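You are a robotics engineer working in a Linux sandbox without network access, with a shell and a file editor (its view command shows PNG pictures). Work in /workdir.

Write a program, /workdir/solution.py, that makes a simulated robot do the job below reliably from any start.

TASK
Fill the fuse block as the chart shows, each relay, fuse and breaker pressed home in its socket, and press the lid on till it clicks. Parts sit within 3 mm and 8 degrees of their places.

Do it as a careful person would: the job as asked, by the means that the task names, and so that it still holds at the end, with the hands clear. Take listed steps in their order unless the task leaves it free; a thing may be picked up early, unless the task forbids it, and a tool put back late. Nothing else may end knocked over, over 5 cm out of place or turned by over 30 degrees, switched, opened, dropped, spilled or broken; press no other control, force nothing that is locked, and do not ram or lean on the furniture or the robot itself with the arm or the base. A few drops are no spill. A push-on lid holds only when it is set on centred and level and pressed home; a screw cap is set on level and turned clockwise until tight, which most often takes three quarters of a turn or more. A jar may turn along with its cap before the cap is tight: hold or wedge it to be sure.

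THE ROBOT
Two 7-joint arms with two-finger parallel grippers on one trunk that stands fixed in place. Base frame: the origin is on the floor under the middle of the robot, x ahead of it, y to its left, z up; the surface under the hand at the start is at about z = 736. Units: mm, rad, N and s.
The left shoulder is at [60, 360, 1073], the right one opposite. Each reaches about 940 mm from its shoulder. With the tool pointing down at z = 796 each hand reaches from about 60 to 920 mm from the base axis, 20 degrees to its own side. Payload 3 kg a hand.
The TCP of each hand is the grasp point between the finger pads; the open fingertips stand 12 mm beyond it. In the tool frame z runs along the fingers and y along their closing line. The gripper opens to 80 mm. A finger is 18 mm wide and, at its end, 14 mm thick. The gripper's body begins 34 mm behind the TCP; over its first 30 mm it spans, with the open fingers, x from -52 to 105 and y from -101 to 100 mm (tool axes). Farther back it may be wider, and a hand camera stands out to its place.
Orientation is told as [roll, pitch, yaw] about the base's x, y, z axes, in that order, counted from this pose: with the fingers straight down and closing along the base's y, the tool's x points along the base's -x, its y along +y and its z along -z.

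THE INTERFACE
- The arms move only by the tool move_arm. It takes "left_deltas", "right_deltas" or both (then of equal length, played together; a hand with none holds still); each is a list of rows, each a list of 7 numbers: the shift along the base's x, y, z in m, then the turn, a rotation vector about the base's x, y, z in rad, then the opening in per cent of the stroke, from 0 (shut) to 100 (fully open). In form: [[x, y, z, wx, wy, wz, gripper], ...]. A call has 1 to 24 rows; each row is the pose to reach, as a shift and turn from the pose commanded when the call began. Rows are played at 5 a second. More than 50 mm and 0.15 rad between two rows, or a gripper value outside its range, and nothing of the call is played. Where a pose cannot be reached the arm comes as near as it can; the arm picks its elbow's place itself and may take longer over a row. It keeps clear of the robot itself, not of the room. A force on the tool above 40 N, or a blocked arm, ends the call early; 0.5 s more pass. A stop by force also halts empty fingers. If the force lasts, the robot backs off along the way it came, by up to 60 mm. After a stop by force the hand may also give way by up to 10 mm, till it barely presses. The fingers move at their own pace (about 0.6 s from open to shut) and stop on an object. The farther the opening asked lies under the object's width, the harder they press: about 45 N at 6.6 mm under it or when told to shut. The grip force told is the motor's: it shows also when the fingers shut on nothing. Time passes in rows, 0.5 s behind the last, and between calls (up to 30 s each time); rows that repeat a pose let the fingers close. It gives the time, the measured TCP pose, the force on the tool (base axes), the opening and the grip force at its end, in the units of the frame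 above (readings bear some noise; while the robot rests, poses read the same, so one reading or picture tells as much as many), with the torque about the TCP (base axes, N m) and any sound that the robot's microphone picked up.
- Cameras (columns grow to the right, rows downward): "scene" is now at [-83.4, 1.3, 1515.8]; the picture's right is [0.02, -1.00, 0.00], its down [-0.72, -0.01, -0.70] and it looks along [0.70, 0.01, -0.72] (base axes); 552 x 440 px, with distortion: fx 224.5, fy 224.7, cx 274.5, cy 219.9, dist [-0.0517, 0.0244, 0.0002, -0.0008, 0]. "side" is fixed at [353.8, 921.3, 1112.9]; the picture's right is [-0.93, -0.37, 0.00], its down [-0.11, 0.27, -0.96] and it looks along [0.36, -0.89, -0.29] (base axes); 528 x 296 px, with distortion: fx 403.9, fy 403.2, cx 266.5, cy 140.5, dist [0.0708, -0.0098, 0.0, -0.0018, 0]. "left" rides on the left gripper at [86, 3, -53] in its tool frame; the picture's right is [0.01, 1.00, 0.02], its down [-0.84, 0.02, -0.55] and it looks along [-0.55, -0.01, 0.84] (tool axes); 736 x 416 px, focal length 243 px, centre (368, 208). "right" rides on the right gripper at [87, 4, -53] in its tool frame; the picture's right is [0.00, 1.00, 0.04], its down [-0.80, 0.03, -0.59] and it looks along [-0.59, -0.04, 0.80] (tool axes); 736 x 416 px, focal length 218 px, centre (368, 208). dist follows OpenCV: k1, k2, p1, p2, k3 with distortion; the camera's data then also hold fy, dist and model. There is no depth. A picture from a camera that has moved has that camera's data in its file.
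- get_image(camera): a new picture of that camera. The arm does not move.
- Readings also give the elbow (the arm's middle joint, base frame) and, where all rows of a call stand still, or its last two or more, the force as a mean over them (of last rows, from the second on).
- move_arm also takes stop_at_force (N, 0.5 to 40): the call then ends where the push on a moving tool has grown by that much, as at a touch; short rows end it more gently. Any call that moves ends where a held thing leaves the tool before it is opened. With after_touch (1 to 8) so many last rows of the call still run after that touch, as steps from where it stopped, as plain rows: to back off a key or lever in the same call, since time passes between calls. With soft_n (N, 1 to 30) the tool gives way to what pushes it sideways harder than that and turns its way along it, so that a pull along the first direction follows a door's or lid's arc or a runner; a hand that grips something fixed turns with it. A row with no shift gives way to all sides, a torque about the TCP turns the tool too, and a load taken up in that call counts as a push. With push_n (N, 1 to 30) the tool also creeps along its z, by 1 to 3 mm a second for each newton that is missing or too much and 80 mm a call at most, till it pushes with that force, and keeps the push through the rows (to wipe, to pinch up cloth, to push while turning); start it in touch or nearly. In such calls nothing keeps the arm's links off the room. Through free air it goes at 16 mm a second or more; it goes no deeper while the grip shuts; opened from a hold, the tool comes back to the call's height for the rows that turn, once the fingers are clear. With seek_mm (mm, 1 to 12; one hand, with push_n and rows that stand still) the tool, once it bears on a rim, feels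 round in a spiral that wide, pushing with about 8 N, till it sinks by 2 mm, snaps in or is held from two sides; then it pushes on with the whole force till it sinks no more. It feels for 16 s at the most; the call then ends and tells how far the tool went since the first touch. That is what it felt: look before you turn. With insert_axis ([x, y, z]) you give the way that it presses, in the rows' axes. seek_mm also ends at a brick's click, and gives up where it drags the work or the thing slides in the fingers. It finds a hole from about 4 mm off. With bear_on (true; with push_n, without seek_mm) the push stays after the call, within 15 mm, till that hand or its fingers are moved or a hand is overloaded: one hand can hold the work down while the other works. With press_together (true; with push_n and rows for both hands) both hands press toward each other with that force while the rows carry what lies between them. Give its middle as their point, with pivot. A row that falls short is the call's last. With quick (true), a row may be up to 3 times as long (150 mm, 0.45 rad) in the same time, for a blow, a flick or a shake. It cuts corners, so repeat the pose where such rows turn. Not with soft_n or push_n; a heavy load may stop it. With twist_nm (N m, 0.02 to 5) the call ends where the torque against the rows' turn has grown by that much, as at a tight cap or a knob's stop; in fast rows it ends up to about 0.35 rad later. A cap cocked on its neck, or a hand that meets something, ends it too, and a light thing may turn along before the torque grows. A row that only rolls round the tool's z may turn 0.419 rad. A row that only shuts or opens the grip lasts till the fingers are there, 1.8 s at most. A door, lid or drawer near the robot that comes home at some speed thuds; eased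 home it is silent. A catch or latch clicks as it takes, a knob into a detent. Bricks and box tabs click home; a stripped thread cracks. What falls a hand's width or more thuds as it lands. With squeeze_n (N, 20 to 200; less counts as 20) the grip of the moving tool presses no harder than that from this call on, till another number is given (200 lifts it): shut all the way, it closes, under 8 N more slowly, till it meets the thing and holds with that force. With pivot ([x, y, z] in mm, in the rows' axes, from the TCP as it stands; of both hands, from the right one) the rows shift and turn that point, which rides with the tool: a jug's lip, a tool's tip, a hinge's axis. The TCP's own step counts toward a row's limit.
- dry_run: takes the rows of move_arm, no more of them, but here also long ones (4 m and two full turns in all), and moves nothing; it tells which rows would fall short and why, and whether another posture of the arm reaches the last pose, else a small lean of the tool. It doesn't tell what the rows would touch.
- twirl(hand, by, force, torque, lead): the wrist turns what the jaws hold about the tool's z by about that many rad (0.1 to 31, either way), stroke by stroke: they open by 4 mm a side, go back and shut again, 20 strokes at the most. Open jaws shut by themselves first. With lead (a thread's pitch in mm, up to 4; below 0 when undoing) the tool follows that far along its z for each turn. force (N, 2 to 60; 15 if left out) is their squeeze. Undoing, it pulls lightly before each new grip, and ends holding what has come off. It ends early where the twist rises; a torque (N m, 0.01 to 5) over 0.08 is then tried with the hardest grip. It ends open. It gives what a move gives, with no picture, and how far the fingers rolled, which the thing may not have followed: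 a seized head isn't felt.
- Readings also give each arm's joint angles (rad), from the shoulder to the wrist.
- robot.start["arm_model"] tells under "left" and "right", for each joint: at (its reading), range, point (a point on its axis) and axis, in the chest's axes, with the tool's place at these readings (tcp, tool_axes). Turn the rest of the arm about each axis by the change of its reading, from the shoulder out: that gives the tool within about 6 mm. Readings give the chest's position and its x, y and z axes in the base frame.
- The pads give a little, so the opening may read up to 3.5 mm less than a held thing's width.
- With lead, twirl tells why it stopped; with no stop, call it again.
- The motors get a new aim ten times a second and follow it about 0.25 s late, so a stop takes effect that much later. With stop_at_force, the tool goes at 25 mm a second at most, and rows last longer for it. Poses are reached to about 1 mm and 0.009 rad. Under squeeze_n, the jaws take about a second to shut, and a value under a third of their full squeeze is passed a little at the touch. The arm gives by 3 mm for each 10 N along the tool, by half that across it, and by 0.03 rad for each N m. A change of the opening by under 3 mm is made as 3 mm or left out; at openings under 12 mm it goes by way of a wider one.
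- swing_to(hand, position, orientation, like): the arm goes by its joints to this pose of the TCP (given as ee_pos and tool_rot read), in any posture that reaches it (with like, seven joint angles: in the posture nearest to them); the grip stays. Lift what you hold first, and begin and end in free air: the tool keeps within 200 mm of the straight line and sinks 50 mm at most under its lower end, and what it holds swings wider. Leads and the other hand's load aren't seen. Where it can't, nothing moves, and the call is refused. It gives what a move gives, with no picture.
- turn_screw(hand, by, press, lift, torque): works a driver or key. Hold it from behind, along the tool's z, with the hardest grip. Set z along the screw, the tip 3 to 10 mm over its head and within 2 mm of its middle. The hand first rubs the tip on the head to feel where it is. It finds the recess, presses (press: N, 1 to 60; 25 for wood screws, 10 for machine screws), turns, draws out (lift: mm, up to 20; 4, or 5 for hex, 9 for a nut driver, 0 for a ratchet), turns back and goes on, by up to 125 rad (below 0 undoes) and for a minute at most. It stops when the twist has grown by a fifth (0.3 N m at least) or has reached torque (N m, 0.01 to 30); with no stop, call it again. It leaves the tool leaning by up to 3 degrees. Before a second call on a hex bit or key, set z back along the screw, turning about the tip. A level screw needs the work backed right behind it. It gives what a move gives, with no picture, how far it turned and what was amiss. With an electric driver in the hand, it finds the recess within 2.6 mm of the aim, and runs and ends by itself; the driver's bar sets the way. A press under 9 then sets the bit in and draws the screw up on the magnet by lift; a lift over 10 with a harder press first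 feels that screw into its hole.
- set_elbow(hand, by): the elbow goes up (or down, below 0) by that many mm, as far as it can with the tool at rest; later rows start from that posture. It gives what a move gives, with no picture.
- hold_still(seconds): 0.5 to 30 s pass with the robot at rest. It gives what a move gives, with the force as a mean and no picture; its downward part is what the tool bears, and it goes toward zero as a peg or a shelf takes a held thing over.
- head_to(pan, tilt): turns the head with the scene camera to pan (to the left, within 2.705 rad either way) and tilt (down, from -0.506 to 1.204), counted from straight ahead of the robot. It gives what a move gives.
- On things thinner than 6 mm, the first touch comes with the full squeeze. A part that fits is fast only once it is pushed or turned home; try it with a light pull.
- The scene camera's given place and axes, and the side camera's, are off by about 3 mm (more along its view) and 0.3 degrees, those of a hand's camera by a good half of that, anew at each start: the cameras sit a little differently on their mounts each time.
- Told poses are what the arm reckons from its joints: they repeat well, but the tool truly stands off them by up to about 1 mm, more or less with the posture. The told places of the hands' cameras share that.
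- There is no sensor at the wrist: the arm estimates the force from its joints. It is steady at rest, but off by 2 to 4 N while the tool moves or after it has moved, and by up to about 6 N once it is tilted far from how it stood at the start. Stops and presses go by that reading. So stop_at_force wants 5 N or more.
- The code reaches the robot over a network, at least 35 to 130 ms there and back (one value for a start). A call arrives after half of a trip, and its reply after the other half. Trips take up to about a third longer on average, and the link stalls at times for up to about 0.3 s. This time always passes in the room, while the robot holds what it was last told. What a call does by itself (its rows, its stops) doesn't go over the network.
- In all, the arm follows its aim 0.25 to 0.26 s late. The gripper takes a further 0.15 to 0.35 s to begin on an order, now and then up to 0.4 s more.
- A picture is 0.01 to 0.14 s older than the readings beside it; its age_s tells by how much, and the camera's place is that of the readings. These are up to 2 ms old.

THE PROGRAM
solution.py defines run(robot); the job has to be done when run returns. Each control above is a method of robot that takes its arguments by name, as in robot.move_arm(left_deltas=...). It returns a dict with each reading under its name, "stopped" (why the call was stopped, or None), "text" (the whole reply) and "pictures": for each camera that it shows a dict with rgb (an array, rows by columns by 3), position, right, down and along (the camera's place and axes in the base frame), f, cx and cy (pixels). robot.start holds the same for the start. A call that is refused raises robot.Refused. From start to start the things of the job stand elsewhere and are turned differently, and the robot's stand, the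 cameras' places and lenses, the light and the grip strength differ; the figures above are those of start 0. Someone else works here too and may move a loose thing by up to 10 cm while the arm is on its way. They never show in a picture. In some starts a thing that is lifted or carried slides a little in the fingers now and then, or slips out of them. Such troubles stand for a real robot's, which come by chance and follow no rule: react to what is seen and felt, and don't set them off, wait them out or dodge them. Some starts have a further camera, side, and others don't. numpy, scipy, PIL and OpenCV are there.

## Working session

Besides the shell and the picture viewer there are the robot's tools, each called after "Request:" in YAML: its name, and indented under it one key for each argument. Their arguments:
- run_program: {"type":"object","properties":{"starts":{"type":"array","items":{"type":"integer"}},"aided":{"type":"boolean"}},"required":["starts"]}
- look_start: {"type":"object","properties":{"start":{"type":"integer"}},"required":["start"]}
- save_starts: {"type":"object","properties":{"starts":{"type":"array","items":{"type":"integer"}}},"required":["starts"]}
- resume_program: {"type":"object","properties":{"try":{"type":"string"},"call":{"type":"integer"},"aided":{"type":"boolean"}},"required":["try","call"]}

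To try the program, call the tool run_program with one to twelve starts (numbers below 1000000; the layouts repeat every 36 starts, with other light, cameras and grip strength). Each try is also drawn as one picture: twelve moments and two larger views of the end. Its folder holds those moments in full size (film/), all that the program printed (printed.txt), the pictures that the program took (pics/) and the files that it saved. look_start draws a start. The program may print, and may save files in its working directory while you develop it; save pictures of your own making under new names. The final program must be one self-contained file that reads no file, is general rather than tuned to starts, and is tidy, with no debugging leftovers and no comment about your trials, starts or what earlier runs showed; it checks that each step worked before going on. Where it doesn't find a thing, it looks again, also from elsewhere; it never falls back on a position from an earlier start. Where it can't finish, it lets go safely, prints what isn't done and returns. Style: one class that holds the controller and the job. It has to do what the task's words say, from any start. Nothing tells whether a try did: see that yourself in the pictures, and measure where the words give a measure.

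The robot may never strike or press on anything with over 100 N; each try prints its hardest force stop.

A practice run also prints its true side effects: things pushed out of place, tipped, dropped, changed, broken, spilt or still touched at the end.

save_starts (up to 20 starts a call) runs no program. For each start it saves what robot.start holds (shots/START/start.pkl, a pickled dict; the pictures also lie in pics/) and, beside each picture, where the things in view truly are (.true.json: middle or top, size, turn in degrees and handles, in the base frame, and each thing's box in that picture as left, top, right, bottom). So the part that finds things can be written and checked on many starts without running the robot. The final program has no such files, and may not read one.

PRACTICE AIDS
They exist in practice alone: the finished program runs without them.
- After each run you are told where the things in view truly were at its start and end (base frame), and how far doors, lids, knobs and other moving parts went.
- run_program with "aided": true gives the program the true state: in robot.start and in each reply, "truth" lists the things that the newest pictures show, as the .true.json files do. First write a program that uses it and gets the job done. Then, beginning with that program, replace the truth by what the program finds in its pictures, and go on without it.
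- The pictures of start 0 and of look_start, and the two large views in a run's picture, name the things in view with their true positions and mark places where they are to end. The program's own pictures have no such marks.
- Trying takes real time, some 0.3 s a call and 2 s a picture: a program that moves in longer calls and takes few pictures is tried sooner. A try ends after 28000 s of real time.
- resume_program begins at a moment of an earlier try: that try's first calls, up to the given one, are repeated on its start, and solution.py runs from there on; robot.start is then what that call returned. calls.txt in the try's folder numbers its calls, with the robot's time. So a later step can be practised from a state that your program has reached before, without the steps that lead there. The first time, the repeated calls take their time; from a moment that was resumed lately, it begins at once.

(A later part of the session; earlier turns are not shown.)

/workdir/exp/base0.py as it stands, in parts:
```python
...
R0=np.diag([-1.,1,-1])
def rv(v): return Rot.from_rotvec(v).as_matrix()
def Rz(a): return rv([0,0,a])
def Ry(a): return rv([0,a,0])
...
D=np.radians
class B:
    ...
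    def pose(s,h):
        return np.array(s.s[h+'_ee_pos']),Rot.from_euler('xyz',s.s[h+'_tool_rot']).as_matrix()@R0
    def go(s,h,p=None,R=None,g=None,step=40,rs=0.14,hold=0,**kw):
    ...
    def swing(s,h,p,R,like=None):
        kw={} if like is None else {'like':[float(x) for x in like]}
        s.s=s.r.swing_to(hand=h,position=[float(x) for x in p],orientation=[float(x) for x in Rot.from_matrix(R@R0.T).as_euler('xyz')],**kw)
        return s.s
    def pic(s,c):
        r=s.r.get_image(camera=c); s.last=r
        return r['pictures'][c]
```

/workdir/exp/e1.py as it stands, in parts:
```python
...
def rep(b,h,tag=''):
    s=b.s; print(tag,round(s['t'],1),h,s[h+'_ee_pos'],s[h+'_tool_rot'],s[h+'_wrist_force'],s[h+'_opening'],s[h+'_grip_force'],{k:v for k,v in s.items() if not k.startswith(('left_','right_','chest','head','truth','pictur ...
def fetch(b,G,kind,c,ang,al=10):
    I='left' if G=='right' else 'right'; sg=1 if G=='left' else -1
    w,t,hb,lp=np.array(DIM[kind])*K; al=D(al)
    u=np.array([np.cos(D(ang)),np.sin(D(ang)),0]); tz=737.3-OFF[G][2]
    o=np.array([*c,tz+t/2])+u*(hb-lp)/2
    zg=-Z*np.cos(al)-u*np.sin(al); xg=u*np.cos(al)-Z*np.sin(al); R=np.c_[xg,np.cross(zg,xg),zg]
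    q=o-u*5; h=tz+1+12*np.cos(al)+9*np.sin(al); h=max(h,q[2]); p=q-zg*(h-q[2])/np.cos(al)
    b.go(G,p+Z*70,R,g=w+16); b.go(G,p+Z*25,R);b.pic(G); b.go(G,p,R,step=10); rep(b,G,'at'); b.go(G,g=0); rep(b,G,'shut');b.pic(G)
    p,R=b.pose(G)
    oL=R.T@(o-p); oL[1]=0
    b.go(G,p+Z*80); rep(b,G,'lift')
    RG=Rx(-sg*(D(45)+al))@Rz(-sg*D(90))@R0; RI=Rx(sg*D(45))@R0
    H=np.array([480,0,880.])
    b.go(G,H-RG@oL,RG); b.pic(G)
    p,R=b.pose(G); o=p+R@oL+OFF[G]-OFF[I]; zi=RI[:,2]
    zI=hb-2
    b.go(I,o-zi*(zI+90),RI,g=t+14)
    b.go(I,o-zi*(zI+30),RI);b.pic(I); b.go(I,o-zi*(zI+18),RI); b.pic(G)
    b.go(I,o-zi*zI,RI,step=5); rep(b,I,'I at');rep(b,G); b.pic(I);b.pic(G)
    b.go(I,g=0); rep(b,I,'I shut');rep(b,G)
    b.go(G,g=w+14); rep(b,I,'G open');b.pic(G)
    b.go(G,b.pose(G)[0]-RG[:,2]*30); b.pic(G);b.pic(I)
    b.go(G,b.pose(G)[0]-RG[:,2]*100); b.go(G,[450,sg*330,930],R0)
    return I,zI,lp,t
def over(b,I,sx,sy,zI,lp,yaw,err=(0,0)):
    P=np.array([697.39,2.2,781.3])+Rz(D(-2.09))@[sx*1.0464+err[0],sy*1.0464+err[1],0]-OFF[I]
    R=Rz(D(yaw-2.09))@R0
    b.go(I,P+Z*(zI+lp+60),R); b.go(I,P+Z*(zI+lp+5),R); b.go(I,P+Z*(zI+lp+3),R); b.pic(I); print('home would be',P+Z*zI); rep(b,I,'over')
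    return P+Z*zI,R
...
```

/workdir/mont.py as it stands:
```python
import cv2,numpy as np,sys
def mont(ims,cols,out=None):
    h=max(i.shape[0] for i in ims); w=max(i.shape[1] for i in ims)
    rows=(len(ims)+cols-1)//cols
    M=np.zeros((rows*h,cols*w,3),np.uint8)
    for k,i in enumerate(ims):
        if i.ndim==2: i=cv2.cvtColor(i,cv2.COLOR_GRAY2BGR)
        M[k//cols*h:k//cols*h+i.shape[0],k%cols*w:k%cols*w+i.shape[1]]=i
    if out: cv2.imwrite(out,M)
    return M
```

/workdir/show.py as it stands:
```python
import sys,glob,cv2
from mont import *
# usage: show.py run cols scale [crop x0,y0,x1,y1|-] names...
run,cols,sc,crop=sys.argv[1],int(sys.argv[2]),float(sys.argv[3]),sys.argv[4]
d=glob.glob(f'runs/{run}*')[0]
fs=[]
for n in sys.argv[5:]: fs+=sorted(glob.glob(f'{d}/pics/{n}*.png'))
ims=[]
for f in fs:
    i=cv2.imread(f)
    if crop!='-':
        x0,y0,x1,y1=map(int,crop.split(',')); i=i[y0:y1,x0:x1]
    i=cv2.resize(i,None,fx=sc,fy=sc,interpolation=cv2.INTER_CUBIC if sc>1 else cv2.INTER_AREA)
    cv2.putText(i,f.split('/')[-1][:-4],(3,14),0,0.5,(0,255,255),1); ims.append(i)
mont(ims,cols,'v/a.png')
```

```bash
cd /workdir; cut -c1-420 runs/006*/printed.txt;  ls runs/006*/pics/*.png | xargs -n1 basename | tr '\n' ' '
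```

```text
at 5.3 right [503.3, -216.2, 750.1] [0.005, -0.171, -1.574] [0.1, -1.7, 1.2] 47.1 0.0 {}
shut 7.1 right [503.1, -216.1, 750.3] [0.005, -0.171, -1.574] [0.2, -0.7, 0.5] 29.3 45.2 {}
lift 8.1 right [502.8, -216.8, 829.9] [0.004, -0.176, -1.573] [0.9, -0.5, 0.5] 29.3 44.8 {}
I at 19.5 left [480.4, 14.1, 897.0] [-0.782, 0.002, 0.007] [-2.0, -0.4, 0.6] 23.2 0.0 {}
 19.5 right [480.2, -5.1, 889.2] [0.003, -0.962, 1.566] [-1.2, 3.2, -5.7] 29.3 45.6 {}
I shut 20.7 left [480.4, 14.4, 897.0] [-0.782, 0.0, 0.005] [-2.3, 0.0, 0.5] 8.4 45.1 {}
 20.7 right [480.3, -5.1, 889.3] [0.007, -0.962, 1.564] [-0.7, 2.7, -5.3] 29.3 45.0 {}
G open 21.9 left [480.5, 14.2, 897.0] [-0.782, 0.002, 0.007] [-2.5, -0.8, 0.7] 8.4 45.4 {}
home would be [712.52988947 -27.67121216 801.98      ]
over 32.0 left [711.7, -27.4, 818.3] [-0.004, 0.002, -1.602] [-0.4, -1.2, 0.1] 8.4 44.7 {}
  dz 14.1 33.0 left [712.3, -27.3, 816.1] [-0.004, 0.0, -1.602] [0.0, -2.1, 0.3] 8.4 45.1 {}
  dz 13.3 34.0 left [712.1, -27.2, 815.3] [-0.004, 0.0, -1.602] [-1.5, -0.8, 3.2] 8.4 45.8 {}
  dz 13.3 34.9 left [712.1, -27.2, 815.3] [-0.003, -0.002, -1.604] [-2.8, 0.2, 6.8] 8.4 44.9 {}
  dz 9.7 35.9 left [712.4, -28.0, 811.7] [-0.002, -0.002, -1.604] [-0.3, -1.5, 5.3] 8.4 45.7 {}
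  dz 7.9 36.8 left [712.5, -27.8, 809.9] [-0.002, -0.002, -1.604] [-0.1, -3.7, 4.6] 8.4 45.8 {}
  dz 6.8 37.7 left [712.5, -27.9, 808.8] [-0.002, -0.002, -1.606] [-0.3, -2.8, 6.5] 8.4 44.8 {}
  dz 6.2 38.7 left [712.4, -27.9, 808.2] [-0.002, -0.002, -1.606] [-1.3, -2.1, 7.5] 8.4 45.3 {}
  dz 5.1 39.6 left [712.5, -28.0, 807.1] [-0.002, -0.002, -1.606] [-3.1, -0.4, 11.5] 8.4 45.4 {}
  dz 4.6 40.6 left [712.8, -28.0, 806.6] [-0.002, -0.002, -1.604] [-3.6, 0.0, 12.9] 8.4 45.1 {}
  dz 1.3 41.5 left [712.7, -27.9, 803.3] [0.002, -0.003, -1.604] [-0.3, -1.5, 10.8] 8.4 44.8 {'heard': 'snap'}
  dz 0.7 42.5 left [712.8, -27.8, 802.7] [0.002, -0.001, -1.604] [-1.7, -1.3, 12.3] 8.4 45.3 {}
  dz 0.7 43.4 left [712.8, -27.9, 802.7] [0.002, 0.0, -1.604] [-4.1, 0.3, 17.3] 8.4 45.4 {}
  dz 0.6 44.4 left [713.0, -28.0, 802.6] [0.003, 0.0, -1.604] [-6.0, 1.4, 20.8] 8.4 44.9 {}
  dz 0.6 45.3 left [713.0, -28.0, 802.6] [0.003, 0.0, -1.604] [-7.0, 2.0, 22.3] 8.4 45.2 {}
[{'name': 'green fuse', 'centre': [713.0, -26.0, 785.0], 'size': [31.0, 9.0, 36.0], 'yaw': 88.0, 'tilt': 0, 'foot_top_z': [767.0, 803.0]}]
at 55.2 left [462.5, 186.1, 751.8] [0.005, -0.173, -0.088] [-1.1, -0.7, 1.2] 39.1 0.2 {}
shut 56.4 left [462.6, 186.1, 751.7] [0.005, -0.173, -0.088] [-1.3, -0.9, 1.1] 22.8 44.8 {}
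lift 57.4 left [462.1, 185.4, 831.4] [0.005, -0.171, -0.088] [1.0, -0.6, -2.1] 22.8 44.8 {}
I at 65.8 right [481.0, -15.5, 896.5] [0.782, 0.0, 0.007] [-1.6, 1.9, -4.6] 29.3 0.1 {}
 65.8 left [480.5, 2.1, 887.8] [0.004, -0.965, -1.576] [-1.0, -0.8, 0.0] 22.8 45.3 {}
I shut 67.0 right [481.1, -15.5, 896.6] [0.782, 0.0, 0.006] [-1.4, 1.6, -4.6] 15.2 45.0 {}
 67.0 left [480.6, 2.2, 887.9] [0.004, -0.965, -1.576] [-0.9, -0.6, 0.9] 22.8 45.2 {}
G open 68.0 right [481.1, -15.5, 896.6] [0.782, 0.0, 0.006] [-1.5, 1.9, -4.6] 15.2 44.9 {}
home would be [714.74060873  29.65679885 804.09      ]
over 78.2 right [715.4, 29.9, 817.5] [-0.002, 0.002, 1.534] [1.4, 0.1, 0.3] 15.2 45.0 {}
  dz 11.2 79.2 right [714.9, 29.9, 815.3] [-0.002, 0.002, 1.534] [0.3, -0.2, 0.7] 15.2 45.1 {}
  dz 9.9 80.1 right [715.0, 29.9, 814.0] [-0.002, 0.002, 1.534] [0.1, -0.4, -0.5] 15.2 44.5 {}
  dz 7.5 81.1 right [714.8, 30.0, 811.6] [-0.002, 0.002, 1.534] [-0.2, 0.1, -0.3] 15.2 45.4 {}
  dz 6.4 82.0 right [714.9, 29.9, 810.5] [-0.002, 0.002, 1.534] [-0.5, -0.3, 2.5] 15.2 44.6 {}
  dz 6.1 83.0 right [715.0, 30.0, 810.2] [-0.002, 0.002, 1.534] [-1.0, -1.0, 3.9] 15.2 45.2 {}
  dz 5.4 83.9 right [714.9, 30.0, 809.5] [-0.002, 0.0, 1.536] [-1.4, 0.2, 6.5] 15.2 45.3 {}
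  dz 5.3 84.8 right [714.9, 30.0, 809.4] [-0.002, 0.002, 1.536] [-2.7, -2.0, 9.0] 15.2 44.8 {}
  dz 3.6 85.8 right [715.0, 30.2, 807.7] [-0.002, 0.002, 1.536] [-3.0, -2.0, 11.0] 15.2 45.6 {}
  dz 3.0 86.7 right [714.9, 30.2, 807.1] [-0.002, 0.002, 1.536] [-4.3, -2.2, 14.5] 15.2 45.0 {}
  dz 2.6 87.7 right [714.9, 30.2, 806.7] [-0.002, 0.002, 1.536] [-5.2, -2.6, 16.4] 15.2 44.9 {}
  dz 2.2 88.6 right [715.1, 30.1, 806.3] [0.0, 0.002, 1.536] [-6.5, -3.5, 19.9] 15.2 45.0 {}
  dz -0.3 89.5 right [715.0, 30.1, 803.8] [-0.002, 0.0, 1.536] [-5.2, -1.5, 18.2] 15.2 45.2 {}
  dz -1.5 90.5 right [714.9, 30.1, 802.6] [0.0, 0.002, 1.536] [-6.7, -4.5, 19.7] 15.2 45.1 {'heard': 'snap'}
  dz -2.3 91.4 right [715.0, 30.0, 801.8] [0.0, 0.003, 1.534] [-6.9, -4.3, 22.7] 15.2 45.1 {}
[{'name': 'small relay', 'centre': [715.0, 30.0, 788.0], 'size': [24.0, 16.0, 37.0], 'yaw': 88.0, 'tilt': 1, 'foot_top_z': [770.0, 807.0]}, {'name': 'green fuse', 'centre': [713.0, -26.0, 785.0], 'size': [31.0, 9.0, 36.0], 'yaw': 88.0, 'tilt': 0, 'foot_top_z': [767.0, 803.0]}]
at 102.0 right [556.2, -31.4, 750.3] [-0.003, -0.175, 1.609] [-0.3, 0.9, -1.3] 47.1 0.1 {}
shut 103.8 right [556.2, -31.4, 750.4] [-0.004, -0.175, 1.602] [0.2, 0.7, -1.0] 30.4 45.0 {}
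lift 104.9 right [556.2, -31.9, 831.2] [-0.004, -0.175, 1.602] [-0.4, 1.8, -1.7] 30.4 44.9 {}
I at 111.8 left [479.9, 17.8, 900.2] [-0.784, -0.005, 0.0] [0.0, -0.6, -0.8] 25.8 0.0 {}
 111.8 right [480.1, -2.7, 889.7] [-0.005, -0.958, 1.574] [-1.6, 3.2, -4.4] 30.4 45.0 {}
I shut 113.0 left [479.8, 18.2, 899.8] [-0.784, -0.005, 0.002] [-1.4, 1.3, -0.1] 9.9 45.7 {}
 113.0 right [480.3, -3.3, 890.2] [-0.005, -0.96, 1.576] [-2.0, 1.6, -2.4] 30.4 45.1 {}
G open 114.0 left [479.7, 17.7, 900.3] [-0.784, -0.007, 0.0] [-2.2, 0.7, 1.1] 9.9 45.3 {}
home would be [645.86449676 -75.49898873 807.125     ]
over 124.1 left [645.9, -76.3, 823.5] [-0.004, 0.001, -1.604] [0.2, -1.6, 1.7] 9.9 44.3 {}
  dz 15.4 125.1 left [645.9, -76.2, 822.5] [-0.004, 0.001, -1.604] [0.0, -2.6, 0.7] 9.9 44.6 {}
  dz 12.6 126.0 left [646.1, -75.8, 819.7] [-0.004, 0.003, -1.604] [0.3, -0.2, 1.0] 9.9 45.2 {}
  dz 10.4 127.0 left [646.3, -75.6, 817.5] [-0.004, 0.003, -1.604] [0.7, 0.0, 0.5] 9.9 45.4 {}
  dz 9.9 128.0 left [646.1, -75.5, 817.0] [0.002, 0.002, -1.604] [2.5, -0.6, 1.1] 9.9 45.1 {}
  dz 6.8 128.9 left [646.3, -75.4, 813.9] [-0.002, 0.004, -1.604] [1.6, -1.2, 0.7] 9.9 45.0 {}
  dz 5.6 129.9 left [646.1, -75.5, 812.7] [-0.002, 0.005, -1.604] [1.1, 0.9, 0.7] 9.9 45.1 {}
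  dz 3.3 130.8 left [646.1, -75.6, 810.4] [0.0, 0.003, -1.602] [0.1, 1.6, 1.3] 9.9 44.8 {}
  dz 3.2 131.9 left [646.2, -75.6, 810.3] [0.0, 0.003, -1.609] [0.5, 2.4, 4.4] 9.9 45.0 {}
  dz 3.1 132.9 left [646.3, -75.6, 810.2] [0.0, 0.002, -1.611] [-2.3, 3.3, 8.5] 9.9 45.2 {}
  dz 3.0 133.8 left [646.3, -75.6, 810.1] [0.002, 0.005, -1.609] [-2.2, 5.8, 12.1] 9.9 44.9 {}
  dz 3.0 134.8 left [646.3, -75.6, 810.1] [0.002, 0.003, -1.609] [-2.7, 4.8, 14.8] 9.9 45.0 {}
  dz 1.9 135.7 left [646.1, -75.3, 809.0] [0.004, 0.0, -1.609] [-7.1, 8.9, 19.3] 9.9 44.8 {'heard': 'snap'}
  dz 1.9 136.6 left [646.1, -75.3, 809.0] [0.004, 0.0, -1.609] [-8.9, 8.9, 21.7] 9.9 44.8 {}
  dz 1.9 137.6 left [646.1, -75.3, 809.0] [0.004, 0.0, -1.609] [-10.1, 10.1, 25.5] 9.9 44.9 {}
[{'name': 'small relay', 'centre': [715.0, 30.0, 788.0], 'size': [24.0, 16.0, 37.0], 'yaw': 88.0, 'tilt': 1, 'foot_top_z': [770.0, 807.0]}, {'name': 'green fuse', 'centre': [713.0, -26.0, 785.0], 'size': [31.0, 9.0, 36.0], 'yaw': 88.0, 'tilt': 0, 'foot_top_z': [767.0, 803.0]}, {'name': 'circuit breaker', 'centre': [646.0, -75.0, 788.0], 'size': [31.0, 12.0, 41.0], 'yaw': 88.0, 'tilt': 0, 'foot_top_z': [768.0, 809.0]}
at 150.6 left [567.9, 115.1, 807.8] [0.009, -0.177, 2.135] [0.8, -1.9, 0.8] 45.6 0.1 {'left hand out of reach, approached as far as the arm can': 'row 1 (row 1: the arm would meet the other arm; short by 6.0 mm and 0.0 rad)'}
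shut 151.9 left [568.0, 115.1, 807.9] [0.009, -0.177, 2.135] [0.8, -1.8, 0.8] 0.0 31.7 {}
lift 152.7 left [568.1, 115.0, 810.1] [0.009, -0.177, 2.135] [0.2, -1.7, 0.4] 0.0 31.9 {'left hand out of reach, approached as far as the arm can': 'row 1 (row 1: the arm would meet the other arm; short by 38.0 mm and 0.0 rad)'}
I at 160.0 right [527.9, -101.3, 868.8] [0.497, -0.002, 0.004] [-2.0, 1.9, -2.5] 42.6 0.0 {'right hand out of reach, approached as far as the arm can': 'row 1 (row 1: the arm would meet the other arm; short by 5.0 mm and 0.0 rad)'}
 160.0 left [568.2, 115.0, 810.2] [0.009, -0.177, 2.135] [0.9, -2.2, -1.5] 0.0 32.0 {'right hand out of reach, approached as far as the arm can': 'row 1 (row 1: the arm would meet the other arm; short by 5.0 mm and 0.0 rad)'}
I shut 161.9 right [527.9, -101.3, 868.8] [0.497, -0.002, 0.004] [-2.0, 1.9, -2.5] 0.0 34.5 {}
 161.9 left [568.2, 115.0, 810.2] [0.009, -0.177, 2.135] [0.9, -2.2, -1.5] 0.0 31.9 {}
G open 163.1 right [527.9, -101.3, 868.8] [0.497, -0.002, 0.004] [-2.0, 1.9, -2.4] 0.0 34.8 {}
home would be [700.3639486   80.44208916 804.09      ]
over 172.7 right [698.9, 81.5, 818.9] [0.004, 0.0, -0.03] [0.2, 0.0, 0.7] 0.0 34.3 {}
  dz 12.1 173.8 right [700.1, 80.6, 816.2] [0.002, 0.0, -0.031] [0.1, 0.7, 0.9] 0.0 35.1 {}
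  dz 10.0 174.8 right [700.0, 81.2, 814.1] [0.002, 0.0, -0.031] [0.2, 0.5, 0.4] 0.0 34.9 {}
  dz 8.4 175.7 right [700.1, 81.2, 812.5] [0.002, 0.0, -0.031] [0.1, 0.2, -0.3] 0.0 34.8 {}
  dz 6.1 176.7 right [699.7, 81.4, 810.2] [0.002, 0.0, -0.031] [0.7, 0.4, 0.6] 0.0 35.4 {}
  dz 4.0 177.6 right [699.7, 81.5, 808.1] [0.002, 0.0, -0.031] [0.1, -0.5, 0.4] 0.0 34.3 {}
  dz 2.0 178.5 right [699.8, 81.5, 806.1] [0.002, 0.0, -0.031] [0.6, 0.1, 0.4] 0.0 34.2 {}
  dz 0.6 179.5 right [699.5, 81.5, 804.7] [0.002, 0.0, -0.031] [0.4, 0.1, 0.3] 0.0 35.4 {}
  dz -1.7 180.4 right [699.7, 81.4, 802.4] [0.002, 0.0, -0.031] [-0.1, 0.0, 0.3] 0.0 34.5 {}
  dz -3.8 181.4 right [699.8, 81.4, 800.3] [0.002, 0.0, -0.031] [0.3, 0.8, -0.1] 0.0 35.1 {}
  dz -6.1 182.3 right [699.6, 81.5, 798.0] [0.002, 0.0, -0.031] [0.0, 0.6, 0.5] 0.0 35.1 {}
  dz -8.4 183.2 right [699.4, 81.5, 795.7] [0.002, 0.0, -0.031] [0.2, 0.3, 0.3] 0.0 35.0 {}
  dz -9.2 184.2 right [699.6, 81.7, 794.9] [0.002, 0.0, -0.031] [0.5, 0.3, 1.0] 0.0 35.2 {}
  dz -11.4 185.1 right [699.4, 81.7, 792.7] [0.002, 0.0, -0.031] [0.0, -0.6, 1.4] 0.0 35.2 {}
  dz -11.5 186.3 right [699.5, 81.9, 792.6] [0.002, 0.0, -0.031] [-1.4, -1.8, 5.2] 0.0 34.4 {}
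[{'name': 'small relay', 'centre': [715.0, 30.0, 788.0], 'size': [24.0, 16.0, 37.0], 'yaw': 88.0, 'tilt': 1, 'foot_top_z': [770.0, 807.0]}, {'name': 'green fuse', 'centre': [713.0, -26.0, 785.0], 'size': [31.0, 9.0, 36.0], 'yaw': 88.0, 'tilt': 0, 'foot_top_z': [767.0, 803.0]}, {'name': 'circuit breaker', 'centre': [646.0, -75.0, 788.0], 'size': [31.0, 12.0, 41.0], 'yaw': 88.0, 'tilt': 0, 'foot_top_z': [768.0, 809.0]}
000_left.png 000_right.png 000_scene.png 000_side.png 003_right.png 007_right.png 011_right.png 014_left.png 016_right.png 018_left.png 019_right.png 023_right.png 025_right.png 026_left.png 033_left.png 051_left.png 054_left.png 059_left.png 062_left.png 066_left.png 070_right.png 072_left.png 074_right.png 075_left.png 079_left.png 081_left.png 082_right.png 089_right.png 107_right.png 110_right.png 115_right.png 119_right.png 122_right.png 126_left.png 128_right.png 130_left.png 131_right.png 134_right.png 136_right.png 137_left.png 145_left.png 162_left.png 165_left.png 170_left.png 173_left.png 176_left.png 180_right.png 182_left.png 187_right.png 188_left.png 191_left.png 193_left.png 194_right.png 201_right.png 218_right.png 221_right.png 
```

```bash
cd /workdir; python3 show.py 006 5 1.1 200,150,540,416 003 007 011 014 016 018 023 025 026 033 059 062 066 070 072 074 079 081 082 089 115 122 126 136 145; python3 -c "
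from ut import *
a=cv2.imread('v/a.png');f=sorted(glob.glob('runs/006*/film/*'))
b=mont([cv2.resize(cv2.imread(f[k]),(374,293)) for k in (3,5,7,9,10)],5)
cv2.imwrite('v/a.png',np.vstack([a,b]))"
```

```text
(no output)
```

View /workdir/v/a.png

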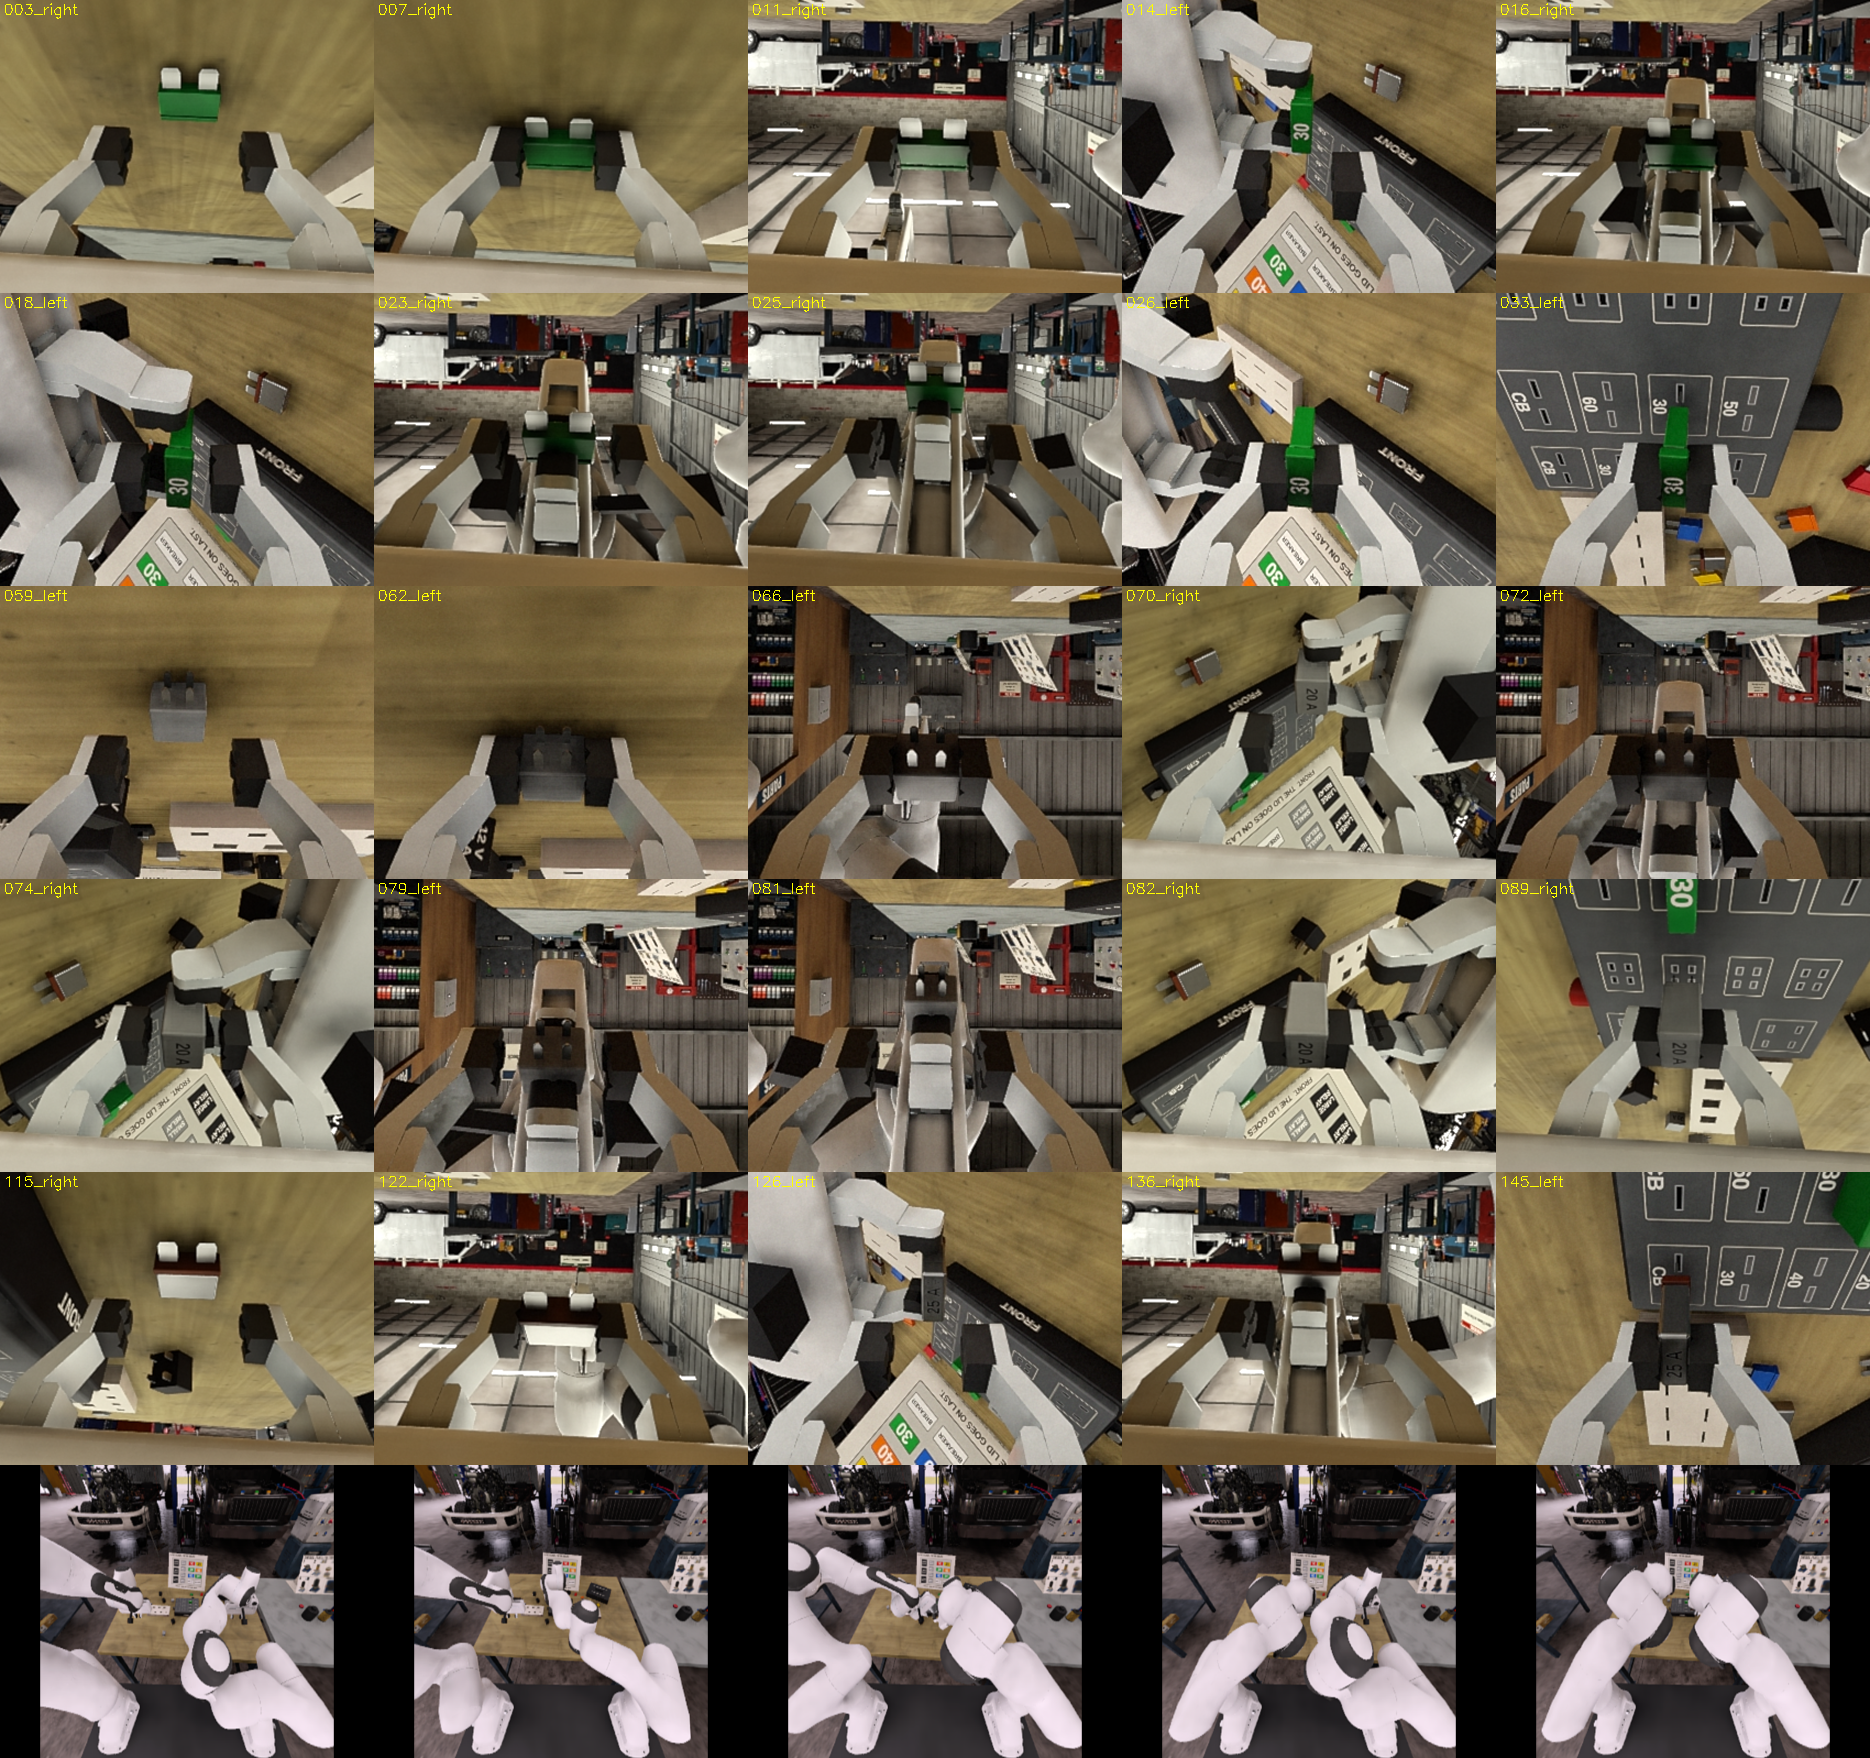

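```bash
cd /workdir; grep -E ' (32.0|78.2) s' runs/006*/calls.txt; cat exp/base0.py exp/e1.py - > solution.py <<'E'
def run(robot):
    b=B(robot); I='left' if b.g['left']==0 else 'right'
    P=np.array([712.6,-27.8,802.6]) if I=='left' else np.array([714.9,30.0,804]); R=b.pose(I)[1]; lp=13.3 if I=='left' else 10.5
    for e in ((1,0),(-1,0),(0,1),(0,-1),(1.6,0),(-1.6,0),(0,1.6),(0,-1.6),(2.5,0),(0,2.5),(0,0)):
        q=P+[*e,0]
        b.go(I,q+Z*(lp+5),R);b.go(I,q+Z*(lp+3),R); p0=b.pose(I)[0]
        b.go(I,p0-Z*7,step=2)
        print(e,np.round(p0-P,1),np.round(b.pose(I)[0]-P,1),b.s[I+'_wrist_force'],b.s.get('heard'))
        b.go(I,b.pose(I)[0]+Z*12,step=4)
    b.pic(I)
    q=P+[2.5,2.5,0]
    b.go(I,q+Z*(lp+5),R);b.go(I,q+Z*(lp+1),R);t=b.s['t']
    b.go(I,hold=3,push_n=25,seek_mm=5); print(b.s['t']-t,np.round(b.pose(I)[0]-P,1));rep(b,I)
    b.pic(I)
    print([x for x in b.last['truth'] if x['centre'][2]>770])
E
```

```text
28 32.0 s move_arm
76 78.2 s move_arm
77 78.2 s get_image
```

Request:
resume_program:
  try: "006_start0"
  call: 28
  aided: true

```text
start 0: the program ran to its end; ended at 83 s after 49 calls; force stops 0; side effects: pdc green is still touched; picture: runs/007_start0/film.png
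truly, at the start (base frame, mm): large relay middle [849.0, 274.0, 751.0], turned 176.0 degrees; large relay middle [568.0, 115.0, 751.0], turned -56.0 degrees; large relay middle [770.0, 231.0, 751.0], turned 131.0 degrees; small relay middle [699.0, 441.0, 744.0], turned 116.0 degrees; small relay middle [739.0, 359.0, 744.0], turned -18.0 degrees; small relay middle [466.0, 185.0, 744.0], turned 85.0 degrees; small relay middle [782.0, 147.0, 744.0], turned 6.0 degrees; red fuse middle [865.0, -140.0, 740.0], turned -23.0 degrees; green fuse middle [867.0, -44.0, 740.0], turned -108.0 degrees; blue fuse middle [711.0, -232.0, 740.0], turned 82.0 degrees; circuit breaker middle [737.0, -300.0, 742.0], turned 92.0 degrees; yellow fuse middle [737.0, -347.0, 740.0], turned 24.0 degrees; orange fuse middle [819.0, -212.0, 740.0], turned 112.0 degrees; green fuse middle [503.0, -218.0, 740.0], turned 0.0 degrees; circuit breaker middle [556.0, -29.0, 742.0], turned -178.0 degrees; fuse block lid middle [866.0, -378.0, 766.0], turned 63.0 degrees
truly, at the end (base frame, mm): large relay middle [849.0, 274.0, 751.0], turned 176.0 degrees; large relay middle [568.0, 115.0, 751.0], turned -56.0 degrees; large relay middle [770.0, 231.0, 751.0], turned 131.0 degrees; small relay middle [699.0, 441.0, 744.0], turned 116.0 degrees; small relay middle [739.0, 359.0, 744.0], turned -18.0 degrees; small relay middle [466.0, 185.0, 744.0], turned 85.0 degrees; small relay middle [782.0, 147.0, 744.0], turned 6.0 degrees; red fuse middle [865.0, -140.0, 740.0], turned -23.0 degrees; green fuse middle [867.0, -44.0, 740.0], turned -108.0 degrees; blue fuse middle [711.0, -232.0, 740.0], turned 82.0 degrees; circuit breaker middle [737.0, -300.0, 742.0], turned 92.0 degrees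; yellow fuse middle [737.0, -347.0, 740.0], turned 24.0 degrees; orange fuse middle [819.0, -212.0, 740.0], turned 112.0 degrees; green fuse middle [713.0, -27.0, 785.0], turned 88.0 degrees; circuit breaker middle [556.0, -29.0, 742.0], turned -178.0 degrees; fuse block lid middle [866.0, -378.0, 766.0], turned 63.0 degrees
(1, 0) [ 0.3 -0.6 16.9] [ 1.3 -0.8 13.2] [-0.3, -0.4, 5.3] None
(-1, 0) [-1.1  0.1 15.8] [-1.4 -0.3 10.3] [0.2, -3.0, 1.7] None
(0, 1) [ 0.2  1.1 16.1] [ 0.   1.2 12.7] [-3.1, 0.8, 7.8] None
(0, -1) [-0.7 -0.7 16.1] [-0.8 -0.9 10.4] [-1.1, -1.0, 3.5] None
(1.6, 0) [ 2.1 -0.2 16.4] [ 2.3 -0.7 13.2] [-1.2, -1.4, 7.0] None
(-1.6, 0) [-2.1 -0.3 16.1] [-1.1 -0.5 12.3] [0.8, -1.4, 3.4] None
(0, 1.6) [ 0.   1.8 16.4] [ 0.2  1.1 12.6] [-1.0, -1.3, 8.1] None
(0, -1.6) [-0.3 -2.5 16.3] [ 0.3 -1.9 12.3] [-2.1, -0.1, 6.8] None
(2.5, 0) [ 2.6  0.  15.6] [ 3.8 -0.5 13.1] [-2.2, 1.4, 7.3] None
(0, 2.5) [-0.3  3.  16.4] [ 0.8  2.1 13.1] [-1.3, -0.1, 7.5] None
(0, 0) [-0.3 -1.1 15.9] [-0.1 -0.5 10.1] [-0.1, -2.2, 3.6] None
STOP stopped in row 4 (left hand): it sank and bears again, or is held from two sides; the commanded pose is now the measured one
5.799999999999997 [-0.1 -0.7 -0.7]
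 83.2 left [712.5, -28.5, 801.9] [0.002, -0.002, -1.607] [-1.5, 0.1, 2.3] 8.4 45.3 {'the left tool went since the first touch': [-2.8, -2.7, -13.7], 'heard': 'snap'}
[{'name': 'green fuse', 'centre': [713.0, -27.0, 785.0], 'size': [31.0, 9.0, 36.0], 'yaw': 88.0, 'tilt': 0, 'foot_top_z': [767.0, 803.0]}]
```

Request:
resume_program:
  try: "006_start0"
  call: 76
  aided: true

```text
start 0: the program ran to its end; ended at 129 s after 49 calls; force stops 0; side effects: pdc small is still touched; picture: runs/008_start0/film.png
truly, at the start (base frame, mm): large relay middle [849.0, 274.0, 751.0], turned 176.0 degrees; large relay middle [568.0, 115.0, 751.0], turned -56.0 degrees; large relay middle [770.0, 231.0, 751.0], turned 131.0 degrees; small relay middle [699.0, 441.0, 744.0], turned 116.0 degrees; small relay middle [739.0, 359.0, 744.0], turned -18.0 degrees; small relay middle [466.0, 185.0, 744.0], turned 85.0 degrees; small relay middle [782.0, 147.0, 744.0], turned 6.0 degrees; red fuse middle [865.0, -140.0, 740.0], turned -23.0 degrees; green fuse middle [867.0, -44.0, 740.0], turned -108.0 degrees; blue fuse middle [711.0, -232.0, 740.0], turned 82.0 degrees; circuit breaker middle [737.0, -300.0, 742.0], turned 92.0 degrees; yellow fuse middle [737.0, -347.0, 740.0], turned 24.0 degrees; orange fuse middle [819.0, -212.0, 740.0], turned 112.0 degrees; green fuse middle [503.0, -218.0, 740.0], turned 0.0 degrees; circuit breaker middle [556.0, -29.0, 742.0], turned -178.0 degrees; fuse block lid middle [866.0, -378.0, 766.0], turned 63.0 degrees
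truly, at the end (base frame, mm): large relay middle [849.0, 274.0, 751.0], turned 176.0 degrees; large relay middle [568.0, 115.0, 751.0], turned -56.0 degrees; large relay middle [770.0, 231.0, 751.0], turned 131.0 degrees; small relay middle [699.0, 441.0, 744.0], turned 116.0 degrees; small relay middle [739.0, 359.0, 744.0], turned -18.0 degrees; small relay middle [715.0, 30.0, 788.0], turned 88.0 degrees; small relay middle [782.0, 147.0, 744.0], turned 6.0 degrees; red fuse middle [865.0, -140.0, 740.0], turned -23.0 degrees; green fuse middle [867.0, -44.0, 740.0], turned -108.0 degrees; blue fuse middle [711.0, -232.0, 740.0], turned 82.0 degrees; circuit breaker middle [737.0, -300.0, 742.0], turned 92.0 degrees; yellow fuse middle [737.0, -347.0, 740.0], turned 24.0 degrees; orange fuse middle [819.0, -212.0, 740.0], turned 112.0 degrees; green fuse middle [713.0, -26.0, 785.0], turned 88.0 degrees; circuit breaker middle [556.0, -29.0, 742.0], turned -178.0 degrees; fuse block lid middle [866.0, -378.0, 766.0], turned 63.0 degrees
(1, 0) [ 1.6  0.2 13.9] [1.8 0.8 8.2] [-2.0, -0.4, 4.0] None
(-1, 0) [-0.8 -0.6 12.9] [ 0.  -0.6  7.2] [2.5, 0.3, 1.1] None
(0, 1) [ 0.6  1.3 14. ] [1.  1.3 7.5] [-0.2, -1.4, 1.6] None
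(0, -1) [ 0.2 -1.5 14.5] [-0.1 -1.3  7.5] [-0.8, 1.4, 2.0] None
(1.6, 0) [ 1.5  0.3 14.2] [ 1.5 -0.4  8.3] [-0.5, -0.9, 2.3] None
(-1.6, 0) [-1.4  0.2 13.9] [-0.4 -0.2  7.7] [4.8, 0.2, 1.0] None
(0, 1.6) [ 0.6  1.7 12.8] [0.4 2.5 8.2] [-0.6, 0.2, 4.6] None
(0, -1.6) [ 0.3 -1.2 13.3] [-0.1 -0.9  7.1] [-0.4, 0.8, 1.7] None
(2.5, 0) [ 2.6  0.1 13.3] [2.8 0.5 8.2] [0.0, 0.8, 2.9] None
(0, 2.5) [ 0.5  3.2 13.3] [0.2 3.3 8.4] [-0.3, -0.3, 3.4] None
(0, 0) [-0.1 -0.5 13.2] [ 0.2 -0.4  6.9] [-1.9, 1.1, 0.9] None
STOP stopped in row 4 (right hand): it sank and bears again, or is held from two sides; the commanded pose is now the measured one
4.5 [ 0.4  0.4 -2.3]
 128.5 right [715.3, 30.4, 801.7] [-0.007, 0.009, 1.534] [-0.9, 1.7, 1.8] 15.2 45.5 {'the right tool went since the first touch': [-1.8, -2.2, -10.5], 'heard': 'snap'}
[{'name': 'small relay', 'centre': [715.0, 30.0, 788.0], 'size': [24.0, 16.0, 37.0], 'yaw': 88.0, 'tilt': 0, 'foot_top_z': [770.0, 807.0]}, {'name': 'green fuse', 'centre': [713.0, -26.0, 785.0], 'size': [31.0, 9.0, 36.0], 'yaw': 88.0, 'tilt': 0, 'foot_top_z': [767.0, 803.0]}]
```

```bash
cd /workdir; cat > exp/kin0.py <<'E'
def fk(m,q):
    R=np.eye(3);t=np.array([0,0,1073.]);A=[];P=[]
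    for a,p,d in zip(np.array(m['axis']),np.array(m['point']),q-np.array(m['at'])):
        A.append(R@a);P.append(R@p+t); Q=rv(a*d); t=t+R@(p-Q@p); R=R@Q
    return R@m['tcp']+t,R@np.array(m['tool_axes']).T,np.array(A),np.array(P)
def ik(m,h,p,R,q=None):
    lo,hi=np.array(m['range']).T; lo=lo+.08;hi=hi-.08;lo[3]=.6; sg=1 if h=='left' else -1
    if q is None:
        az=np.arctan2(p[1]-sg*360,p[0]-60); yaw=np.arctan2(-R[0,1]-R[1,0],R[1,1]-R[0,0])
        q=np.array([-sg*az,.3,0,1.9,0,.9,(sg*(yaw-az)+.785+np.pi)%(2*np.pi)-np.pi-.785]); q=np.clip(q,lo,hi)
    for i in range(80):
        p0,Rc,A,P=fk(m,q); e=np.r_[(p-p0)/300,Rot.from_matrix(R@Rc.T).as_rotvec()]
        if i>15 and abs(e).max()<3e-4: return q
        J=np.r_[np.cross(A,p0-P).T/300,A.T]; pull=np.zeros(7); pull[2]=-.3*q[2]*(i<15); fr=np.ones(7)
        for k in range(2):
            Jf=J*fr; d=pull*fr+Jf.T@np.linalg.solve(Jf@Jf.T+1e-4*np.eye(6),e-Jf@pull); fr=1.-((q>=hi)&(d>0)|(q<=lo)&(d<0))
        q=np.clip(q+d*min(1,.4/abs(d).max()),lo,hi)
def travel(b,h,p,R):
    q=ik(b.r.start['arm_model'][h],h,np.array(p,float),R); t=b.s['t']; q0=np.array(b.s[h+'_joint angles']); w=time.time()
    b.swing(h,p,R,q); print('swing',round(b.s['t']-t,1),round(time.time()-w,1),np.round(q-q0,2),np.round(b.s[h+'_joint angles']-q,2),np.round(b.pose(h)[0]-p,1),b.s['stopped'])
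E
sed -i 's/    b.go(G,p+Z\*70,R,g=w+16); b.go(G,p+Z\*25,R)/    travel(b,G,p+Z*110,R); b.go(G,p+Z*25,R,g=w+16)/; s/b.go(G,H-RG@oL,RG); b.pic(G)/travel(b,G,H-RG@oL,RG); b.pic(G)/' exp/e1.py
cat exp/base0.py exp/kin0.py exp/e1.py - > solution.py <<'E'
def run(robot):
    b=B(robot)
    def tr(n): print([(x['centre'],x['yaw'],x['tilt']) for x in b.s['truth'] if n in x['name']])
    for G,kind,c,ang,sx,sy,yaw in (('left','L',(568,115),-56,0,74,0),('left','L',(770,231),131,-44,74,90)):
        I,zI,lp,t=fetch(b,G,kind,c,ang)
        P,R=over(b,I,sx,sy,zI,lp,yaw)
        b.go(I,hold=3,push_n=28,seek_mm=4);rep(b,I)
        b.go(I,g=t+7); b.go(I,b.pose(I)[0]+Z*50); b.pic(I); tr('large'); travel(b,I,[450,-330,930],R0)
    # drag the orange fuse
    h='right'; R=Rz(D(10+180))@Ry(D(20))@R0
    travel(b,h,[800,-212,880],R); b.pic(h); b.go(h,[822,-209,765],R,g=0); b.pic(h);b.go(h,[822,-209,756],R,step=3); rep(b,h);tr('orange')
    b.go(h,b.pose(h)[0]+[-30,20,0],step=10); rep(b,h);tr('orange');b.pic(h); b.go(h,b.pose(h)[0]+Z*110)
    # lid
    travel(b,h,[780,-378,930],R0);b.pic(h);b.go(h,[800,-378,850],Ry(D(-15))@R0);b.pic(h)
    R=Rz(D(180))@Ry(D(20))@R0
    travel(b,h,[820,-378,860],R); b.go(h,[820,-378,805],R); b.go(h,[820,-378,785],R,step=2,stop_at_force=5);rep(b,h,'lid top')
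    b.go(h,b.pose(h)[0]-Z*4);rep(b,h);b.go(h,b.pose(h)[0]+[0,-30,0],step=10); rep(b,h);tr('lid');b.go(h,b.pose(h)[0]+[0,30,0],step=10); rep(b,h);tr('lid')
    b.go(h,b.pose(h)[0]+Z*70); b.pic(h)
    lid=[x for x in b.last['truth'] if 'lid' in x['name']][0]; c=np.array(lid['centre'])
    R=Rz(D(lid['yaw']))@Ry(D(-20))@R0
    travel(b,h,[c[0]-20,c[1],860],R); b.go(h,[*c[:2],830],R,g=40); b.pic(h); b.go(h,[*c[:2],798],R,step=10); rep(b,h); b.go(h,g=0); rep(b,h);b.pic(h)
    b.go(h,b.pose(h)[0]+Z*100,step=20); rep(b,h);tr('lid');b.pic('scene');b.pic('side')
E
```

```text
(no output)
```

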